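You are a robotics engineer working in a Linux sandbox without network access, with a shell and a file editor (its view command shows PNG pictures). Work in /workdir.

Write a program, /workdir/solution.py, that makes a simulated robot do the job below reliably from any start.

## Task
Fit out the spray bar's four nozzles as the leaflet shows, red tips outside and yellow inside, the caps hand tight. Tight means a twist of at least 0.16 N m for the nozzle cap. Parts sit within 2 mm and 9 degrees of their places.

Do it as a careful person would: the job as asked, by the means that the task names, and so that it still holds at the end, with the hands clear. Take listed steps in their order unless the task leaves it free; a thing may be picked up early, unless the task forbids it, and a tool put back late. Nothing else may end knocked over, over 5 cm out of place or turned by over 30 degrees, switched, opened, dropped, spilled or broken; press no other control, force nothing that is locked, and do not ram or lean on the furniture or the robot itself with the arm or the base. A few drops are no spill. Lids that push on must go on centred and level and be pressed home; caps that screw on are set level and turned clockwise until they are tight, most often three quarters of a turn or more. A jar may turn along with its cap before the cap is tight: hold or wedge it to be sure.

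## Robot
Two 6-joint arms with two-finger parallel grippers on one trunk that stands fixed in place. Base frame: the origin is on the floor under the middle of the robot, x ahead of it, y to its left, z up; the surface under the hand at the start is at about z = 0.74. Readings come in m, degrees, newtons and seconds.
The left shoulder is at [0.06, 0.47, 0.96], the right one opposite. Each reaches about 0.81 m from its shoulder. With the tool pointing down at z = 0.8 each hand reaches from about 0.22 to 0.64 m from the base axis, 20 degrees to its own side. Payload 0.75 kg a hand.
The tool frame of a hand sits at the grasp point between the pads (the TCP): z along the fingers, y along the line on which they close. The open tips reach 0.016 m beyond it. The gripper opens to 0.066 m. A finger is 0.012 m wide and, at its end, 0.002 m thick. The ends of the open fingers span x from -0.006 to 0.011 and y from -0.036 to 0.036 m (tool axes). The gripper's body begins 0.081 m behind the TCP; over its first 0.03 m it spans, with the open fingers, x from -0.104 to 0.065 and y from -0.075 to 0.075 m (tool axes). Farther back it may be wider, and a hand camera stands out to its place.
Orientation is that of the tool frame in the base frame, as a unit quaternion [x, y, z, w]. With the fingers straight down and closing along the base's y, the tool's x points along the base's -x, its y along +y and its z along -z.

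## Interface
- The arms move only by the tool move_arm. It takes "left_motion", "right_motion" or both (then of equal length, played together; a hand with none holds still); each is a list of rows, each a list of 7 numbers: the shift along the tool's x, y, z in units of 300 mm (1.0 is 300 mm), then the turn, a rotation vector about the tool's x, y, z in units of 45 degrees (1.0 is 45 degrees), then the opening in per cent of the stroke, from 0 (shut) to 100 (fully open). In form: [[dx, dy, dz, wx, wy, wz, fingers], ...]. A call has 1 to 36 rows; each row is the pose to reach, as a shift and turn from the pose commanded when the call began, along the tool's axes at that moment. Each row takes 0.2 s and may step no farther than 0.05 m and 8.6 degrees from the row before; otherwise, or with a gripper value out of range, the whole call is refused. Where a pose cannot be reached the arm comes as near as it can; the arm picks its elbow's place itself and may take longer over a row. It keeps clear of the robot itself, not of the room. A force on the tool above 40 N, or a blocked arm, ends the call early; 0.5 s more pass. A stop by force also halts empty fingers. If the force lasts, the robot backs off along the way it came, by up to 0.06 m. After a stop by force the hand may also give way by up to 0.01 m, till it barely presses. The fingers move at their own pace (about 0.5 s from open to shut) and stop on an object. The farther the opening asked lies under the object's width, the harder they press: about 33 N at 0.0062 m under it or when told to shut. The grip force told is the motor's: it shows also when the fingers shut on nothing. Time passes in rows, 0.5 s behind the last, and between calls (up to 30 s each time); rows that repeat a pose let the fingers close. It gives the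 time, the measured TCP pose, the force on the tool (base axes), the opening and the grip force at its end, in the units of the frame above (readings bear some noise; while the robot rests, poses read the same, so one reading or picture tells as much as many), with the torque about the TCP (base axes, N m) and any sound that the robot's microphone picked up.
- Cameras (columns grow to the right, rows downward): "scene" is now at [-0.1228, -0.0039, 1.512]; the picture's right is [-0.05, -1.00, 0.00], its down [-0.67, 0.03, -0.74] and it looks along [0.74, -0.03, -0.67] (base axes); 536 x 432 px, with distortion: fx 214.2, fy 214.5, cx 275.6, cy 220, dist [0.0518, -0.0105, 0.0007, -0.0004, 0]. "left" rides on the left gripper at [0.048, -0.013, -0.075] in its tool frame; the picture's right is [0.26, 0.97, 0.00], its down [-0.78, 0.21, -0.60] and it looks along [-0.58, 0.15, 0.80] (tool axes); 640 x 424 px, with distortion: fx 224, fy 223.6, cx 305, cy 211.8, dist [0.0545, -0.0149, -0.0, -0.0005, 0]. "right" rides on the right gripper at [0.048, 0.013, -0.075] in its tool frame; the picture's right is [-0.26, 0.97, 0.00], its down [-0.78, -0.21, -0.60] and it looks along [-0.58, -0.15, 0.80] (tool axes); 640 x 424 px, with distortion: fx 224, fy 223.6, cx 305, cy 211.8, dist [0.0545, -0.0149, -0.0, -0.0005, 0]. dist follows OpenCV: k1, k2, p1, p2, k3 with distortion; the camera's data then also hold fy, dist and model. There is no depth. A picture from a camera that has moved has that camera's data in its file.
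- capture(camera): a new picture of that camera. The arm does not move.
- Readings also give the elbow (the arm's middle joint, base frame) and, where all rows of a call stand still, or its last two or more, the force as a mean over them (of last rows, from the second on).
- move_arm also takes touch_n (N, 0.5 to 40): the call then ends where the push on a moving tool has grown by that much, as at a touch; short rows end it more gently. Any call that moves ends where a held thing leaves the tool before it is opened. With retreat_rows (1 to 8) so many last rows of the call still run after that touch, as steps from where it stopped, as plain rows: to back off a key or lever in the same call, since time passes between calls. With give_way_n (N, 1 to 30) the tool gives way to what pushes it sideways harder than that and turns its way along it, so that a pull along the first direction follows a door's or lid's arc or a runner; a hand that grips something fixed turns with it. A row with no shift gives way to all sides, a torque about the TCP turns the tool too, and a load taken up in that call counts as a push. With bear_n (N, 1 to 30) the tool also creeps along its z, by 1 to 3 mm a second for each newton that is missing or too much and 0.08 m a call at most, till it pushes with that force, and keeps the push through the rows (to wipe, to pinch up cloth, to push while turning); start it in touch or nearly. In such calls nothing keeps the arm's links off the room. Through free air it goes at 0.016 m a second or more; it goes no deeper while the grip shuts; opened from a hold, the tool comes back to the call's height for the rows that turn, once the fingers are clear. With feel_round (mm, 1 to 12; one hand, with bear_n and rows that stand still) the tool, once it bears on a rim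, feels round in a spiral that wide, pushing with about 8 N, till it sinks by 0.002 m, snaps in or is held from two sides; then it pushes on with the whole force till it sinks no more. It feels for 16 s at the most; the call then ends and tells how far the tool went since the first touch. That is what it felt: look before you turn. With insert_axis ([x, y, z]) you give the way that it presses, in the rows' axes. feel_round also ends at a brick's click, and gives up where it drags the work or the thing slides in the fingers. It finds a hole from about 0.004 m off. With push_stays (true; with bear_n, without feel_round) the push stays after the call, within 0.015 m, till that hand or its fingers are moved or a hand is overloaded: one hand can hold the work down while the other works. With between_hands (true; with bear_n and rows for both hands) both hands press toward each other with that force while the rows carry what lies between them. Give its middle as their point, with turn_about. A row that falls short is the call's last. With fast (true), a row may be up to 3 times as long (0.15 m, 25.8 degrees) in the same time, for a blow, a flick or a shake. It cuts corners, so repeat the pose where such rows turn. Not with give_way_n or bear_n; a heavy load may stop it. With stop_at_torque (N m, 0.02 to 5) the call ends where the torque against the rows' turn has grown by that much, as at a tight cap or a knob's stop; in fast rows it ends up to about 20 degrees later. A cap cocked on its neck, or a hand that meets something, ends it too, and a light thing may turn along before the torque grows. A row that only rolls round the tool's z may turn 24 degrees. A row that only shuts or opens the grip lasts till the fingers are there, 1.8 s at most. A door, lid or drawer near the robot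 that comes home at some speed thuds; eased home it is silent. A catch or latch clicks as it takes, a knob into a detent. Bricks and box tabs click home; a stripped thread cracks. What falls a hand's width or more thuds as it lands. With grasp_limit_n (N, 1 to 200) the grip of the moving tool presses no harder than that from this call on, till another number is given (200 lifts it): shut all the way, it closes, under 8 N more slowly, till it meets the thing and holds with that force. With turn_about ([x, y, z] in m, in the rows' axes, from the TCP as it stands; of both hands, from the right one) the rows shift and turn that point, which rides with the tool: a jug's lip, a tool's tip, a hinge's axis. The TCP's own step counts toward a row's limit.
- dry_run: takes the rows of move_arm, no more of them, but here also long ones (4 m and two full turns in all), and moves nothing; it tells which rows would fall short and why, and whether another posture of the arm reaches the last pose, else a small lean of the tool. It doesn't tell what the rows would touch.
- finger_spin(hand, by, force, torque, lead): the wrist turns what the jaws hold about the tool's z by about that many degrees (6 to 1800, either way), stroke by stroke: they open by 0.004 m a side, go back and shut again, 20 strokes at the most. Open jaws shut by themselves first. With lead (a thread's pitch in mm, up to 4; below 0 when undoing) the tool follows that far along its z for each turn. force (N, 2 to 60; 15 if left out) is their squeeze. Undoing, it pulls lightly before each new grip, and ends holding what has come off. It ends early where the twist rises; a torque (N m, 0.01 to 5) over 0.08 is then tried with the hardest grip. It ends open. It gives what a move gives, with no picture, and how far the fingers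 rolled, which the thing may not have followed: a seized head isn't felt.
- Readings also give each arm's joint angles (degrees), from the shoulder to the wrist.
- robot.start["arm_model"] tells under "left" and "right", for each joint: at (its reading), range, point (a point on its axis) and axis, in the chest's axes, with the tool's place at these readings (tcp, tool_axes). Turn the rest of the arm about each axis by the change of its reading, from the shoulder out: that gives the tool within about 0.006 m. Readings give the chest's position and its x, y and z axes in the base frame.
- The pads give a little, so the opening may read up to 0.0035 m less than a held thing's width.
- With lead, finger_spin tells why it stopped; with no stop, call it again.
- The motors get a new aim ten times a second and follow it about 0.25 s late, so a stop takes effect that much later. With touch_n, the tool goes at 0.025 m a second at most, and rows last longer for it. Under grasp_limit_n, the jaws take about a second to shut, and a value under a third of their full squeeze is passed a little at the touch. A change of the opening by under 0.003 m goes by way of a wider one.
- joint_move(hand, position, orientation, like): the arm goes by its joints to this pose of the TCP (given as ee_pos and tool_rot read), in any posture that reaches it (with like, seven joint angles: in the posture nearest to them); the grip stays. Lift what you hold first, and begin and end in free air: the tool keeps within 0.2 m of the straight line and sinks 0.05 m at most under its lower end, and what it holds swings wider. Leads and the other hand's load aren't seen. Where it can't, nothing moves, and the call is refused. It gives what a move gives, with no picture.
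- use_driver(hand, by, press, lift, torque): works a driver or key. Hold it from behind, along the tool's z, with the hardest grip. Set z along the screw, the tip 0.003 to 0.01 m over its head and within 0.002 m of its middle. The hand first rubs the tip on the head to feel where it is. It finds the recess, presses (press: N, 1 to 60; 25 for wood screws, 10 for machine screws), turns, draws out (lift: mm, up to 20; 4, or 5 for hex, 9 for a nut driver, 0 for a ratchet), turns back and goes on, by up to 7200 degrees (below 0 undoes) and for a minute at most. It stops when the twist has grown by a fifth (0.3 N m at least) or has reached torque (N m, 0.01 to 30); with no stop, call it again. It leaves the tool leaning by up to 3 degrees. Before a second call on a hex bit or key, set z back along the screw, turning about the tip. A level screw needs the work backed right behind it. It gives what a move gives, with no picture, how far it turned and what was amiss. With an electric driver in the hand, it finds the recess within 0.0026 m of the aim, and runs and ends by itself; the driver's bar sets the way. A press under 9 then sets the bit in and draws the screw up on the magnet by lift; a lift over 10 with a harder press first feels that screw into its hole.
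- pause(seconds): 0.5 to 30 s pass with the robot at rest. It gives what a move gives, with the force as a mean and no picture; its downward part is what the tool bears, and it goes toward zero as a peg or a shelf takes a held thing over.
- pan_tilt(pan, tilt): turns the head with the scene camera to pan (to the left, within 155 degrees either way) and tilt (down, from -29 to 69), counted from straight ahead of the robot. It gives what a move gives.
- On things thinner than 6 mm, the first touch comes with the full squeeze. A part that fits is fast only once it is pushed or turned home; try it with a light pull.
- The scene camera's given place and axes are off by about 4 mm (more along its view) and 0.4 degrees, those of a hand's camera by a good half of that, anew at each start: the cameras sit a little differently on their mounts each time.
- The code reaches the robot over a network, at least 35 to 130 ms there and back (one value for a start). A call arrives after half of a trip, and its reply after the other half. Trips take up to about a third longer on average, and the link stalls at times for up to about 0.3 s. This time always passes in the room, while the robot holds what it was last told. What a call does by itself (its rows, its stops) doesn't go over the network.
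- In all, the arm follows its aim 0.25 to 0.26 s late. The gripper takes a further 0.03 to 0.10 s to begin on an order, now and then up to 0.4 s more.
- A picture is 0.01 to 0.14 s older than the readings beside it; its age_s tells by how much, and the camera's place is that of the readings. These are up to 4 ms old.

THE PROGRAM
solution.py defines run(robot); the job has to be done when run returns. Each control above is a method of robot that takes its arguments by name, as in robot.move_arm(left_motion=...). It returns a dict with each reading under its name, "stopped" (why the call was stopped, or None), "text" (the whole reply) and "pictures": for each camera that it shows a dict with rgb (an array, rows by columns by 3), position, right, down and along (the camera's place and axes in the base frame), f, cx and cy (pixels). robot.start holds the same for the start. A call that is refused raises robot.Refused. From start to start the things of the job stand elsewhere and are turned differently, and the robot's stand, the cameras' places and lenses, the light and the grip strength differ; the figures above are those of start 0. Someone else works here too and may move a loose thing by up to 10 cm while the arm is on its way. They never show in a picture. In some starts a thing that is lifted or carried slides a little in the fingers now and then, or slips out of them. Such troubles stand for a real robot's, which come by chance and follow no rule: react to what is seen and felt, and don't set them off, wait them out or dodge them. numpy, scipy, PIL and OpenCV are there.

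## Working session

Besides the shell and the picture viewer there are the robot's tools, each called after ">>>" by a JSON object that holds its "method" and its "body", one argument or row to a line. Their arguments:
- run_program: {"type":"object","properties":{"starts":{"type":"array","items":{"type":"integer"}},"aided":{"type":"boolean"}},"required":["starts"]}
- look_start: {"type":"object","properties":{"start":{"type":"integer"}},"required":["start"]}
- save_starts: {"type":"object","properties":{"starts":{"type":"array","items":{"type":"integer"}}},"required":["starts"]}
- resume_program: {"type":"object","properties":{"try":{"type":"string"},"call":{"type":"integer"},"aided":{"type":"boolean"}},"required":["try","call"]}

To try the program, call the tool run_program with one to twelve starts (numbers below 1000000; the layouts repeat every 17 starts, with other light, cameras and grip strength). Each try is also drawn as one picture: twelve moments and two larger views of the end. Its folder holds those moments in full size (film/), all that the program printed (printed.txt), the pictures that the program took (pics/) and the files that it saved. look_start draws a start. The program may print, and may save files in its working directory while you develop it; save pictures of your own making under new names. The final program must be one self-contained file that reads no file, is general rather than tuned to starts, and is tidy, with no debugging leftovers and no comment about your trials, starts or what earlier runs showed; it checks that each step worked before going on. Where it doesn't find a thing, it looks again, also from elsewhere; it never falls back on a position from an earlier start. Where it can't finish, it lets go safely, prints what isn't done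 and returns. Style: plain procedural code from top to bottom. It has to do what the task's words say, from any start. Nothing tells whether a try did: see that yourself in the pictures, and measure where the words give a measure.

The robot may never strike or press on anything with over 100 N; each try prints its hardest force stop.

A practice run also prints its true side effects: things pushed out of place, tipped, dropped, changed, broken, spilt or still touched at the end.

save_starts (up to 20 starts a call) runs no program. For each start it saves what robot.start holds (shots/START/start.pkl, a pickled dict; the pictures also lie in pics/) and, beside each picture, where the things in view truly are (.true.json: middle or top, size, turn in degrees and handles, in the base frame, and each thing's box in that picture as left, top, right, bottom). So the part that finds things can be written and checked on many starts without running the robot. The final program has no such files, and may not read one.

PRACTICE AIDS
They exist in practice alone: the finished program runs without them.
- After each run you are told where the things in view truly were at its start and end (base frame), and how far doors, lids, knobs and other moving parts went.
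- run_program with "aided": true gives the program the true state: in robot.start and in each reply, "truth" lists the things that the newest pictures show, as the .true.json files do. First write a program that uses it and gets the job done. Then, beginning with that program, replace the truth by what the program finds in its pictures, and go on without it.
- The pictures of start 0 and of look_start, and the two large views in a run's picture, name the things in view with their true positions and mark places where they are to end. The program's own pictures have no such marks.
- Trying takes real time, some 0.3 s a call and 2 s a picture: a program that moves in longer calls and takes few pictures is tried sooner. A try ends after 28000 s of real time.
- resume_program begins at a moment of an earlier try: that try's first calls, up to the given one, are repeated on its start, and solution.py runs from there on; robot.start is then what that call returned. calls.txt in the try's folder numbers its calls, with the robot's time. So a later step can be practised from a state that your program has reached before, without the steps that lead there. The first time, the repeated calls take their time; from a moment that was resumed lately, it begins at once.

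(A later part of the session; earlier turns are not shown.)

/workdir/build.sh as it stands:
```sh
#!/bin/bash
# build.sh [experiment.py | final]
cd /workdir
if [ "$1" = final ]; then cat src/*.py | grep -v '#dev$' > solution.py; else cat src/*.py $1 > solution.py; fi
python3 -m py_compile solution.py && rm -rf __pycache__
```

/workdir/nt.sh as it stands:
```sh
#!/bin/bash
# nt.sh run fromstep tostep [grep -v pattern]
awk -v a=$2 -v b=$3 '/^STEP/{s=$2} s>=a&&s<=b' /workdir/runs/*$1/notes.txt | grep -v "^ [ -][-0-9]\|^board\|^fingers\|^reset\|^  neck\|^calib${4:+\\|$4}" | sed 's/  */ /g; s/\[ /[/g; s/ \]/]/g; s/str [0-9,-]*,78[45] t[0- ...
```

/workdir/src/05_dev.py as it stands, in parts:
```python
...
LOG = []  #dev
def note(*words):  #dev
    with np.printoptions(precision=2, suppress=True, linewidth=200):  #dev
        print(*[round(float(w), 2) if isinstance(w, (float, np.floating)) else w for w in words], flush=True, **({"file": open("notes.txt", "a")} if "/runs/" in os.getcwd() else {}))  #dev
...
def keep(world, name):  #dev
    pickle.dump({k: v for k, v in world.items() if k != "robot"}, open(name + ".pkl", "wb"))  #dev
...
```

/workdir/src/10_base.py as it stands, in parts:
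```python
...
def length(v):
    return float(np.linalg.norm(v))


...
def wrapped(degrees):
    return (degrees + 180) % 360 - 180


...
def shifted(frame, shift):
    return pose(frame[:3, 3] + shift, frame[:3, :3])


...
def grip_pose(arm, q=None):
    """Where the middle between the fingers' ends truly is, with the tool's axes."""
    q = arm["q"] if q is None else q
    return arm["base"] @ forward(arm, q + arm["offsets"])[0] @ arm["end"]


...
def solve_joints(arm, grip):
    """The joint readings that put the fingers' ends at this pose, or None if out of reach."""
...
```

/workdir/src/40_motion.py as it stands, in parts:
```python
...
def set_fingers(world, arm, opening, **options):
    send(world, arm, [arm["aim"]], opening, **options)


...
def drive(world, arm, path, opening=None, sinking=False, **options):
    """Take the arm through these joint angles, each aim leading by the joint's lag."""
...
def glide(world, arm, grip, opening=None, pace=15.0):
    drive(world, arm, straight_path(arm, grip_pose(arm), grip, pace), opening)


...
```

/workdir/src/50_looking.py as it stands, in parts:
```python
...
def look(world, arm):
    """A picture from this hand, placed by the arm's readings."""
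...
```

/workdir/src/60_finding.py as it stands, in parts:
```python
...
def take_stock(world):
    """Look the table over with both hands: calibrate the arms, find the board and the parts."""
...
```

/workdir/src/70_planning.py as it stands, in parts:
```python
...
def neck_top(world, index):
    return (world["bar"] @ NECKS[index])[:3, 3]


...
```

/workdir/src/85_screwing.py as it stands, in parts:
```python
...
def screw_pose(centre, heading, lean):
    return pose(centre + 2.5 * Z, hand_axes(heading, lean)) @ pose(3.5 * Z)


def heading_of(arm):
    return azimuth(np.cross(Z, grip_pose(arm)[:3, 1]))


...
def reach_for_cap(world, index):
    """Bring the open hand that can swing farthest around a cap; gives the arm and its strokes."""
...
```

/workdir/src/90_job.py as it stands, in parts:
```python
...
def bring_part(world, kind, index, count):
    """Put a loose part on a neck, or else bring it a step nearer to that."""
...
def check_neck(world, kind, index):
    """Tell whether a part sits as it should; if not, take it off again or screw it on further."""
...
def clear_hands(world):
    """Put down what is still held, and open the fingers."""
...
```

```bash
cd /workdir && ./nt.sh 038_start239 14 15 "   top\|refit\|in hand" | cut -c1-130; python3 - <<'E'
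import pickle,glob,collections,re
for d in ['038_start239','038_start228','034_start72','038_start234']:
    f=open('runs/'+d+'/log.pkl','rb'); C=collections.Counter()
    while True:
        try: e=pickle.load(f)
        except EOFError: break
        for k,v in e['reply'].items():
            if not re.match('left|right|time|text|truth|stopped|chest|head',k): C[(k,str(v)[:60])]+=1
    print(d,C.most_common(8))
E
```

```text
STEP 14 cap 2 call 646 time 1250.1
 inspect cap [165, 166, 167, 168] 0.6 [287.6 -142.4 756.4] tilt 36.5 -177.2 T:cap 293,-140,756 t36
 direct -inf
 indirect 9.89
 pick right cap [-177. 8. 0.] err [-0.2 -0.2 0.0] 4 T:cap 293,-140,756 t36
 closed 30.3
 set down [356.0 -117.9 763.] tilt 5.4 gap 0.1 [-0.5 0.7 -0.5]
 direct 12.0
 pick right cap [345 32 0] err [0.0 -0.6 -0.8] 3 T:cap 362,-116,763 t0
 closed 29.2
 down cap 0 [2.4 1.0 -1.6] left 8.3 176 T:yel 531,-84,811 t0;cap 533,-84,817 t4
 down cap 1.0 [1.8 0.3 -8.0] left 1.9 177 T:yel 530,-84,811 t3;cap 531,-84,811 t13
 open 178 T:yel 530,-84,811 t0;cap 530,-85,808 t0
 on neck 179 cap 0.5 [-0.1 -0.0 0.5] other 0.5 [-0.6 -0.0 1.5] 1.5 T:yel 530,-84,811 t0;cap 530,-85,808 t0
 stroke right 60 -25 119 [-0.0 -1.9 -1.1] [-1.1 0.3 -2.0] 29.2 0.0 [-4.8, -7.3, -0.1] 23.9
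 stroke right 60 -25 239 [0.1 -2.3 -1.2] [-1.4 0.6 -1.9] 29.2 0.0 [-5.4, -6.5, -0.1] 24.1
 stroke right 60 -25 359 [-0.1 -2.1 1.0] [-1. 0.8 0.2] 29.2 0.0 [-6.1, -6.1, 1.2] 24.7
 stroke right 60 -25 478 [0.1 -1.5 -1.1] [-1.1 -0. -1.7] 29.2 0.1 [-6.1, -5.8, -0.6] 24.0
 stroke right 60 -25 597 [0.2 -1.9 0.1] [-0.9 0.4 -0.6] 29.2 0.0 [-5.5, -6.0, 1.3] 24.6
 stroke right 60 -25 717 [-0.5 -2.8 -1.7] [-1.7 1. -2.5] 29.2 0.0 [-4.8, -6.8, 1.7] 24.2
 stroke right 60 -25 837 [0.1 -1.8 -0.6] [-1.6 0.5 -1.5] 29.2 0.0 [-4.9, -6.3, 0.2] 24.9
 stroke right 60 -25 957 [0.3 -1.6 -1.8] [-1.3 -0.2 -2.6] 29.2 0.0 [-4.0, -4.1, -0.1] 24.8
 stroke right 60 -25 1075 [-0.3 -1.7 -1.3] [-0.3 -0.3 -1.9] 29.2 0.3 [-5.6, -6.8, 1.5] 24.6
HINDRANCE stopped in row 3 (right hand): the torque grew by the amount asked
 stroke right 60 -25 1083 [-0.0 -1.2 -1.3] [-0.8 -1.3 -0.7] 29.6 -0.1 [-4.6, -1.7, 0.3] 25.0
 stopped 182 T:yel 530,-85,811 t0;cap 530,-85,803 t0
 on neck 183 cap 0.5 [-0.2 -0.3 -3.8] other 0.5 [-0.5 -0.4 -3.2] 5.8 T:yel 530,-85,811 t0;cap 530,-85,803 t0
HINDRANCE stopped in row 3 (right hand): the torque grew by the amount asked
 stroke right 60 -25 1086 [0.6 -2.6 -1.0] [-0.0 -1.3 0.2] 29.2 -0.3 [-5.6, -2.4, 0.2] 31.2
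 stopped 186 T:yel 530,-85,811 t0;cap 530,-85,803 t0
 stroke right 60 -25 1205 [-0.2 -1.6 -0.7] [-0.1 -1.9 -1.5] 29.2 0.3 [-5.0, -7.5, -1.5] 22.1
 finished 188 T:yel 530,-85,811 t0;cap 530,-85,803 t0
STEP 15 cap 3 call 771 time 1532.3
 direct 12.0
 pick right cap [270 32 0] err [-0.2 -0.2 -0.8] 2 T:cap 507,-382,749 t0
 closed 30.0
 down cap 0 [0.3 -0.5 -9.2] left 0.7 193 T:red 530,-175,811 t0;cap 530,-175,808 t0
 open 194 T:red 530,-175,811 t0;cap 530,-175,808 t0
 on neck 195 cap 0.7 [-0.1 -0.4 0.4] other 0.7 [-0.4 -1.3 1.7] 2.1 T:red 530,-175,811 t0;cap 530,-175,808 t0
 stroke right 60 -25 120 [-0.9 -0.6 -0.9] [0.3 -1.6 -1.6] 30.0 0.0 [-4.5, -5.1, 0.6] 22.5
 stroke right 60 -25 240 [-0.2 -0.8 -0.3] [0.6 -1.4 -1.0] 30.0 0.1 [-5.0, -4.6, 0.0] 21.9
 stroke right 60 -25 360 [0.3 -0.2 -0.7] [0.8 -1.8 -1.5] 30.0 0.0 [-4.1, -4.8, 0.1] 24.2
 stroke right 60 -25 480 [0.2 0.6 -0.7] [1.5 -2.4 -1.5] 30.0 0.0 [-3.5, -5.7, -0.1] 24.7
 stroke right 60 -25 600 [-0.3 -0.0 0.4] [1.2 -1.9 -0.7] 30.0 0.0 [-5.8, -5.2, 0.9] 21.9
 stroke right 60 -25 720 [-0.0 0.1 -1.2] [1.3 -2.1 -1.9] 30.0 0.0 [-4.9, -4.4, 0.2] 24.5
 stroke right 60 -25 840 [-0.5 -0.6 -0.9] [0.7 -1.7 -1.6] 30.0 0.0 [-4.2, -3.9, -0.4] 22.1
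 stroke right 60 -25 960 [-0.2 -0.0 -0.2] [1.9 -1.8 -0.8] 30.0 0.0 [-4.1, -5.1, 0.2] 21.9
 stroke right 60 -25 1080 [-0.2 0.0 -1.0] [1.4 -1.4 -1.9] 30.0 0.1 [-3.7, -4.7, 0.5] 22.6
HINDRANCE stopped in row 9 (right hand): the torque grew by the amount asked
 stroke right 60 -25 1119 [-0.7 -0.7 -0.1] [-0.3 -0.0 -0.5] 29.2 -0.1 [-0.8, 0.2, 0.0] 23.1
 stopped 198 T:red 530,-175,811 t0;cap 530,-175,803 t0
 on neck 199 cap 0.7 [-0.1 -0.3 -3.4] other 0.7 [-0.3 -0.7 -2.8] 0.6 T:red 530,-175,811 t0;cap 530,-175,803 t0
HINDRANCE stopped in row 3 (right hand): the torque grew by the amount asked
 stroke right 60 -25 1123 [-0.8 -0.9 -0.2] [-0.8 1. 1.1] 29.2 -0.3 [-2.2, 0.4, 0.7] 31.3
 stopped 202 T:red 529,-175,811 t0;cap 530,-175,803 t0
 stroke right 60 -25 1241 [-0.3 0.0 0.0] [0.9 -1.8 -0.1] 30.0 0.3 [-4.8, -4.8, 0.1] 22.4
 finished 204 T:red 530,-175,811 t0;cap 530,-175,803 t0
038_start239 [(('taken', ''), 204)]
038_start228 [(('taken', ''), 275)]
034_start72 [(('taken', ''), 217)]
038_start234 [(('taken', ''), 195)]
```

```bash
cd /workdir && python3 - <<'E'
import pickle,glob,collections,re
C=collections.Counter()
for d in sorted(glob.glob('runs/038_*'))+['runs/034_start72']:
    f=open(d+'/log.pkl','rb')
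    while True:
        try: e=pickle.load(f)
        except EOFError: break
        for l in e['reply']['text'].split('\n'):
            if not re.match('left_|right_|time|chest|head',l): C[re.sub(r'[-\d.]+','N',l)[:100]]+=1
        C.update('KEY '+k for k in e['reply'] if not re.match('left_|right_',k))
for k,v in C.most_common(40): print(v,k)
E
cat > t47.py <<'E'
import re,glob,sys
# cap yaw at set-down, at each stop, after the finish: degrees past the nominal 1080
for d in sorted(sum([glob.glob(f'runs/{r}_*') for r in sys.argv[1:]],[])):
    s=''; y0=None
    for l in open(d+'/notes.txt'):
        c=re.search(r'cap [\d,-]+,(80\d) t(\d+) y(-?\d+)',l)
        m=re.match(r'\s+stroke \w+ \d+ -\d+ (\d+)',l)
        if m: turned=int(m[1])
        if c and re.match(r'\s+(open|on neck)',l) and int(c[1])>=807: 
            if y0 is None: s+=' |'
            y0=int(c[3])
        if l.startswith('STEP'): y0=None
        if re.match(r'\s+(stopped|finished)',l): s+=' %s%s'%('F' if 'fini' in l else '%d:'%(turned-1080),'?' if not c or y0 is None else (y0-int(c[3])+60)%360-60)
    print(d[-8:],s)
E
python3 t47.py 034 038
```

```text
10816 KEY stopped
10816 KEY text
10816 KEY truth
8092 KEY time
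8092 KEY chest position
8092 KEY chest axes
8092 KEY head pan, tilt
4151 left joints allow a turn about the tool's z of: [N, N]
4151 KEY left joints allow a turn about the tool's z of
3801 right joints allow a turn about the tool's z of: [N, N]
3801 KEY right joints allow a turn about the tool's z of
2724 taken
2724 KEY taken
50 stopped in row N (left hand): the torque grew by the amount asked; the commanded pose is now the mea
41 stopped in row N (right hand): the torque grew by the amount asked; the commanded pose is now the me
21 KEY stopped in row 3 (right hand)
20 KEY stopped in row 3 (left hand)
6 KEY stopped in row 4 (left hand)
6 KEY stopped in row 24 (left hand)
5 KEY stopped in row 5 (left hand)
5 KEY stopped in row 24 (right hand)
4 KEY stopped in row 12 (right hand)
3 KEY stopped in row 4 (right hand)
2 KEY stopped in row 5 (right hand)
2 KEY stopped in row 16 (left hand)
2 KEY stopped in row 7 (right hand)
2 KEY stopped in row 9 (left hand)
2 KEY stopped in row 9 (right hand)
2 KEY stopped in row 14 (right hand)
2 stopped in row N (left hand): the held thing left the tool; the commanded pose is now the measured o
2 KEY stopped in row 6 (left hand)
1 KEY stopped in row 22 (left hand)
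1 KEY stopped in row 8 (left hand)
1 KEY stopped in row 20 (left hand)
1 KEY stopped in row 7 (left hand)
1 KEY stopped in row 13 (left hand)
1 KEY stopped in row 11 (left hand)
1 KEY stopped in row 15 (left hand)
1 KEY stopped in row 10 (left hand)
1 KEY stopped in row 6 (right hand)
_start68  | 9:1 23:1 F1 | 113:75 260:75 434:75 550:75 F76 |
_start69  | -2:2 27:2 F3 | 93:0 104:0 F1 | 5:0 11:0 F0 | 1:0 3:0 F0
_start70  | 68:51 79:51 F51 | 11:9 14:7 F7 | 21:0 22:-5 F0 | 18:0 20:-1 F0
_start71  | 25:22 28:22 F22 | 25:0 28:0 F0 | 18:0 21:-1 F0 | 131:67 147:66 F67
_start72  | 10:-1 14:-4 F33 | 73:65 75:61 F61 | 10:14 21:14 F14 | 4:0 12:0 F0
_start73  | 12:0 24:1 F1 | 12:14 50:24 F28 | 9:0 21:0 F1 | -7:0 -5:-1 F0
_start76  | 13:18 18:17 F19 | 118:86 119:86 F87 | 44:41 50:43 F45 | 6:0 14:0 F0
_start78  | 25:22 27:22 F22 | 3:0 9:-1 F0 | 16:0 36:0 F0 | 6:10 13:10 F10
_start83  | -10:-3 16:0 F1 | -11:0 15:0 F0 | 25:10 32:16 F16 | 118:105 120:105 F105
_start84  | 6:0 8:0 F1 | -24:-7 -16:0 F0 | 1:-1 3:-1 F0 | 28:32 75:77 F78
start205  | 10:0 24:0 F0 | 175:87 177:87 F87 | 47:57 65:57 F58 | 10:0 21:0 F0
start225  | 69:57 80:57 F57 | 95:84 103:84 F84 | 12:15 25:15 F15 | 5:0 13:0 F0
start228  | -7:-4 22:0 F0 | 13:15 26:15 F? | 26:0 50:0 F0 | -5:-3 44:44 F?
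start234  | 262:1 263:1 F1 | 4:15 12:15 F15 | 10:0 19:0 F0 | -5:-1 55:0 F0
start236  | -11:-3 -3:0 0:0 F0 | 17:15 41:15 F15 | -2:0 0:0 F0 | 5:0 15:0 F0
start237  | 13:0 23:0 F0 | -17:-6 31:33 F34 | 36:14 38:13 F19 | -6:-1 -3:-1 F-1
start239  | 7:0 16:0 F0 | 15:15 69:15 F16 | 3:0 6:-1 F86 | 39:18 43:17 F62
start247  | 36:17 45:17 F18 | 23:14 28:13 F14 | 19:0 22:-3 F0 | 50:44 51:41 F41
start250  | -5:-8 33:0 37:0 F0 | 28:21 30:21 F21 | -6:0 -3:0 F0 | 0:3 1:3 F3
start257  | -7:-4 -1:-1 F0 | 33:18 45:17 F17 | 22:8 29:14 F14 | 25:3 28:3 30:3 F3
```

```bash
cd /workdir; cat > t48.py <<'E'
import re,glob,sys
for d in sorted(sum([glob.glob(f'runs/{r}_*') for r in sys.argv[1:]],[])):
    s=''; y0=None; big=False
    for l in list(open(d+'/notes.txt'))+['STEP']:
        c=re.search(r'cap [\d,-]+,(80\d) t(\d+) y(-?\d+)',l)
        m=re.match(r'\s+stroke \w+ \d+ -\d+ (\d+) \[.*\] \[.*\] ([\d.]+) (-?[\d.]+) \[',l)
        if m and int(m[1])>990: s+=' %d(%s,w%s)'%(int(m[1])-1080,m[3],m[2])
        if c and re.match(r'\s+(open|on neck)',l) and int(c[1])>=807: y0=int(c[3])
        if l.startswith('STEP'):
            if big: print(d[-3:],s)
            s=''; y0=None; big=False
        if re.match(r'\s+(stopped|finished)',l):
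            v=None if not c or y0 is None else (y0-int(c[3])+60)%360-60
            s+=' %s=%s'%('F' if 'fini' in l else 'S',v); big|=v is not None and v>30
E
python3 t48.py 034 038 031
```

```text
t68  -3(0.03,w29.4) 113(-0.26,w29.4) S=75 231(0.4,w29.7) 260(-0.09,w29.7) S=75 377(0.5,w29.7) 434(-0.17,w29.4) S=75 550(-0.22,w29.7) S=75 599(0.27,w29.4) F=76
t70  -4(0.36,w30.0) 68(-0.22,w29.3) S=51 79(-0.23,w29.3) S=51 127(0.32,w30.0) F=51
t71  -4(0.17,w29.4) 114(0.36,w29.9) 131(-0.15,w29.6) S=67 147(-0.33,w29.1) S=66 196(0.37,w29.7) F=67
t72  -5(0.18,w29.6) 10(-0.24,w29.6) S=-1 14(-0.35,w29.6) S=-4 61(0.41,w29.2) F=33
t72  -6(0.07,w29.2) 73(-0.26,w29.6) S=65 75(-0.04,w29.9) S=61 122(0.4,w29.6) F=61
t76  -4(0.06,w29.2) 85(0.36,w29.4) 118(-0.16,w29.6) S=86 119(-0.16,w29.4) S=86 168(0.38,w29.8) F=87
t76  -4(0.05,w29.4) 44(-0.16,w29.2) S=41 50(-0.31,w29.8) S=43 99(0.35,w29.4) F=45
t83  0(0.09,w29.9) 118(0.07,w29.3) S=105 120(-0.13,w29.5) S=105 169(0.15,w29.5) F=105
t84  -2(0.07,w29.5) 28(-0.12,w29.5) S=32 75(-0.23,w29.7) S=77 123(0.36,w30.0) F=78
205  -6(0.08,w29.2) 84(0.1,w29.3) 173(0.39,w29.4) 175(-0.19,w29.4) S=87 177(-0.21,w29.4) S=87 267(0.38,w24.7) F=87
205  -4(0.1,w29.3) 47(-0.1,w29.3) S=57 65(-0.25,w29.3) S=57 183(0.4,w29.9) F=58
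225  -4(0.03,w29.8) 69(-0.2,w29.4) S=57 80(-0.28,w29.4) S=57 198(0.32,w30.1) F=57
225  -4(0.05,w29.4) 95(-0.21,w29.4) S=84 103(-0.24,w29.1) S=84 222(0.17,w29.8) F=84
228  -5(-0.06,w29.4) S=-3 44(-0.14,w29.5) S=44 163(0.1,w25.3) F=None
237  -87(0.02,w29.6) -47(0.07,w30.0) -17(-0.21,w29.5) S=-6 23(0.04,w29.3) 31(-0.25,w29.3) S=33 70(0.38,w29.6) F=34
239  -5(0.35,w29.2) 3(-0.18,w29.6) S=0 6(-0.34,w29.2) S=-1 125(0.35,w29.2) F=86
239  0(0.12,w30.0) 39(-0.19,w29.2) S=18 43(-0.34,w29.2) S=17 161(0.38,w30.0) F=62
247  -7(0.3,w29.4) 50(-0.13,w29.6) S=44 51(-0.07,w29.8) S=41 170(0.13,w24.2) F=41
```

```bash
cd /workdir && python3 - <<'E'
import pickle,glob,collections,re
f=open('runs/038_start239/log.pkl','rb')
while True:
    try: e=pickle.load(f)
    except EOFError: break
    if e.get('n') in (182,188):
        for t in e['reply']['truth']:
            if abs(t.get('centre',[0,0])[1]+.085)<.01 and t['centre'][2]>.78: print(e['n'],t)
    if 756<=e['call']<=770: print(e['call'],e['kind'],e.get('n'),e.get('options'),e['reply'].get('time'),e['reply'].get('right_wrist_force'),e['reply'].get('right_ft_torque'),e['reply'].get('right_grip_width'),e['reply'].get('right_ee_pos'),len(e['reply']['truth']))
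E
```

```text
182 {'name': 'yellow spray tip', 'centre': [0.53, -0.085, 0.811], 'size': [0.015, 0.015, 0.015], 'yaw': 93.0, 'tilt': 0, 'foot_top_z': [0.804, 0.819]}
182 {'name': 'nozzle strainer', 'centre': [0.53, -0.085, 0.784], 'size': [0.015, 0.015, 0.024], 'yaw': -119.0, 'tilt': 0, 'foot_top_z': [0.772, 0.796]}
182 {'name': 'nozzle cap', 'centre': [0.53, -0.085, 0.803], 'size': [0.031, 0.031, 0.018], 'yaw': -39.0, 'tilt': 0, 'foot_top_z': [0.794, 0.812]}
756 move None {'grasp_limit_n': 200} 1511.5 [7.6, 4.5, 0.4] [0.01, 0.14, 0.08] 0.0292 [0.5309, -0.0862, 0.8184] 16
757 move None {'stop_at_torque': 0.25} 1512.6 [-5.6, -2.4, 0.2] [0.02, -0.2, -0.34] 0.0292 [0.53, -0.085, 0.8198] 16
758 move None {} 1513.6 [-0.2, -0.4, 0.1] [-0.05, -0.02, 0.01] 0.0462 [0.53, -0.0845, 0.8201] 16
759 look 186 None None None None None None 16
760 move None {} 1515.4 [1.6, 0.5, -3.1] [0.08, -0.08, -0.06] 0.0462 [0.5285, -0.0837, 0.8369] 16
761 move None {} 1517.0 [3.1, 2.5, -2.8] [0.07, -0.08, -0.05] 0.0462 [0.528, -0.0825, 0.8742] 16
762 joint None None 1517.9 [2.8, 1.8, -1.0] [0.03, 0.01, 0.0] 0.0462 [0.5281, -0.0825, 0.8761] 16
763 move None {} 1519.3 [1.0, 0.3, 1.1] [-0.06, 0.07, 0.08] 0.0503 [0.53, -0.0849, 0.8462] 16
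764 look 187 None None None None None None 16
765 move None {} 1520.9 [1.7, 0.1, 1.3] [-0.09, 0.05, 0.07] 0.0462 [0.5303, -0.0849, 0.826] 16
766 move None {} 1522.3 [9.2, 5.9, -2.7] [0.0, 0.1, 0.06] 0.0462 [0.5307, -0.085, 0.8183] 16
767 move None {'grasp_limit_n': 24} 1523.8 [2.8, 3.2, -0.1] [0.03, -0.16, -0.12] 0.0292 [0.5303, -0.0852, 0.8185] 16
768 move None {} 1529.4 [-5.0, -7.5, -1.5] [0.29, -0.06, 0.35] 0.0292 [0.5235, -0.0806, 0.8144] 16
769 move None {} 1530.4 [-4.2, -4.9, 1.2] [0.08, -0.01, 0.01] 0.0462 [0.5237, -0.0794, 0.8154] 16
188 {'name': 'yellow spray tip', 'centre': [0.53, -0.085, 0.811], 'size': [0.015, 0.015, 0.015], 'yaw': 91.0, 'tilt': 0, 'foot_top_z': [0.804, 0.819]}
188 {'name': 'nozzle strainer', 'centre': [0.531, -0.085, 0.784], 'size': [0.015, 0.015, 0.024], 'yaw': -120.0, 'tilt': 0, 'foot_top_z': [0.772, 0.796]}
188 {'name': 'nozzle cap', 'centre': [0.53, -0.085, 0.803], 'size': [0.031, 0.031, 0.018], 'yaw': -125.0, 'tilt': 0, 'foot_top_z': [0.794, 0.812]}
770 look 188 None None None None None None 16
```

```bash
cd /workdir && for d in runs/033_*; do echo $d $(grep "^TW 25 45" $d/notes.txt | awk '{print $5">"$8}' | sed 's/\.0//g'); done; python3 t47.py 033 031 028
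```

```text
runs/033_start55 -119>-120 -120>-119 -119>-120 -120>-119
runs/033_start58 -178>-179 -179>-179 -178>-179 -179>-178
runs/033_start60 173>167 167>167 172>167 167>167
runs/033_start61 -107>-107 -107>-107 -101>-107 -107>-107
runs/033_start64 164>164 164>164 172>164 164>164
runs/033_start67 -149>-149 -149>-149 -141>-149 -149>-149
_start34  | | |
_start38 
_start39 
_start40  | | | |
_start41  | |
_start42  | | | |
_start49 
_start51  | | | |
_start52  | | | |
_start53  | | | |
_start54 
_start55  | | | |
_start56  | | | |
_start57  | | | |
_start61 
_start66  | | | |
_start67 
_start55  |
_start58  |
_start60  |
_start61  |
_start64 
_start67  |
```

```bash
cd /workdir && cat > x/e21.py <<'E'
EXTRA={"until":12,"patience":6}
_work=work
def work(world):
    _work(world)
    if world['done']<12: return
    rng=np.random.default_rng(int(world['board'][1,3]*1000)%100000)
    for index in range(4):
      try:
        note('STEP',12+index,'call',world['calls']); keep(world,'s%d'%(12+index))
        world.update(neck_visited=False, turned=0.0, stops=0, doubts=0)
        for _ in range(6):
            if not world['neck_visited']: bring_part(world,'cap',index,4-index)
            if world['neck_visited']: check_neck(world,'cap',index)
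            if world['stops'] and world['turned']>1000: break
        else: continue
        probe_cap(world,index,rng)
      except RuntimeError as e:
        note('TROUBLE',e); clear_hands(world); take_stock(world)
def probe_cap(world,index,rng):
    top=neck_top(world,index); S={}
    def approach():
        S['arm'],(c,S['middle'],S['swing'],S['lean'])=reach_for_cap(world,index); S['centre']=c-5*Z
    approach(); arm=S['arm']
    def yaw():
        for k in range(1):
            look(world,arm); T=[t for t in LOG[-1]['reply']['truth'] if 'cap' in t['name'] and t['centre'][2]>.79 and abs(t['centre'][1]*1000-top[1])<20]
        S['tilt']=T[0]['tilt'] if T else -1
        return T[0]['yaw'] if T else np.nan
    def at(s,dz=0): return solve_joints(arm,screw_pose(S['centre']+dz*Z,S['middle']+s,S['lean']))
    def path(a,b,dz=0): return [at(s,dz) for s in np.linspace(a,b,int(abs(a-b)/4.5)+2)[1:]]
    def act(F,deg,dz=0,**opt):
        if not arm['aim_known']: approach()
        a=min(20,S['swing'])
        drive(world,arm,path(wrapped(heading_of(arm)-S['middle']),a+6,3)+[at(a+s,s/2) for s in (4,2,0)]); set_fingers(world,arm,0,grasp_limit_n=F)
        h=heading_of(arm); stopped=False
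        if deg: stopped=drive(world,arm,path(a,a-deg),**opt)
        if dz: drive(world,arm,[at(a,z*dz) for z in (.3,.6,1,1,1)])
        r=LOG[-1]['reply']; hd=arm['hand']; err=(grip_pose(arm)-screw_pose(S['centre'],heading_of(arm),S['lean']))[:3,3]
        info='%s%d tq%.2f w%.1f e%.1f,%.1f,%.1f f%.0f'%('STOP' if stopped else '',wrapped(h-heading_of(arm)),r[hd+'_ft_torque'][2],arm['width'],*err,length(r[hd+'_wrist_force']))
        set_fingers(world,arm,46)
        return info
    A={'S33':lambda:act(200,40,stop_at_torque=.25),'S25':lambda:act(25,40,stop_at_torque=.25),'S16':lambda:act(16,40,stop_at_torque=.12),
       'F24':lambda:act(24,40),'F18':lambda:act(18,40),'UP':lambda:act(25,0,4),'DOWN':lambda:act(25,0,-5),'REV':lambda:act(25,-7),'FIRST':lambda:''}
    y=yaw()
    for name in ['FIRST']+list(rng.permutation(['S33']*3+['S25']*2+['S16']*2+['F24']*2+['F18']*2+['UP','DOWN','REV'])):
        info=A[name](); y1=yaw(); t=S['tilt']
        p=act(5,25); y2=yaw(); more=[]
        last=y2
        if wrapped(y1-y2)>6 or name=='REV':
            for _ in range(5):
                i=act(22,40); n=yaw(); more.append('%.0f(%s)'%(wrapped(last-n),i.split()[1])); d=wrapped(last-n); last=n
                if d<3: break
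        note('TW',index,name,info,'tilt',t,'| d',wrapped(y-y1),'probe',wrapped(y1-y2),p.split()[1],'more',*more,'| y',last)
        y=last
    glide(world,arm,shifted(grip_pose(arm),22*Z),pace=5)
E
./build.sh "x/e21.py"
```

```text
(no output)
```

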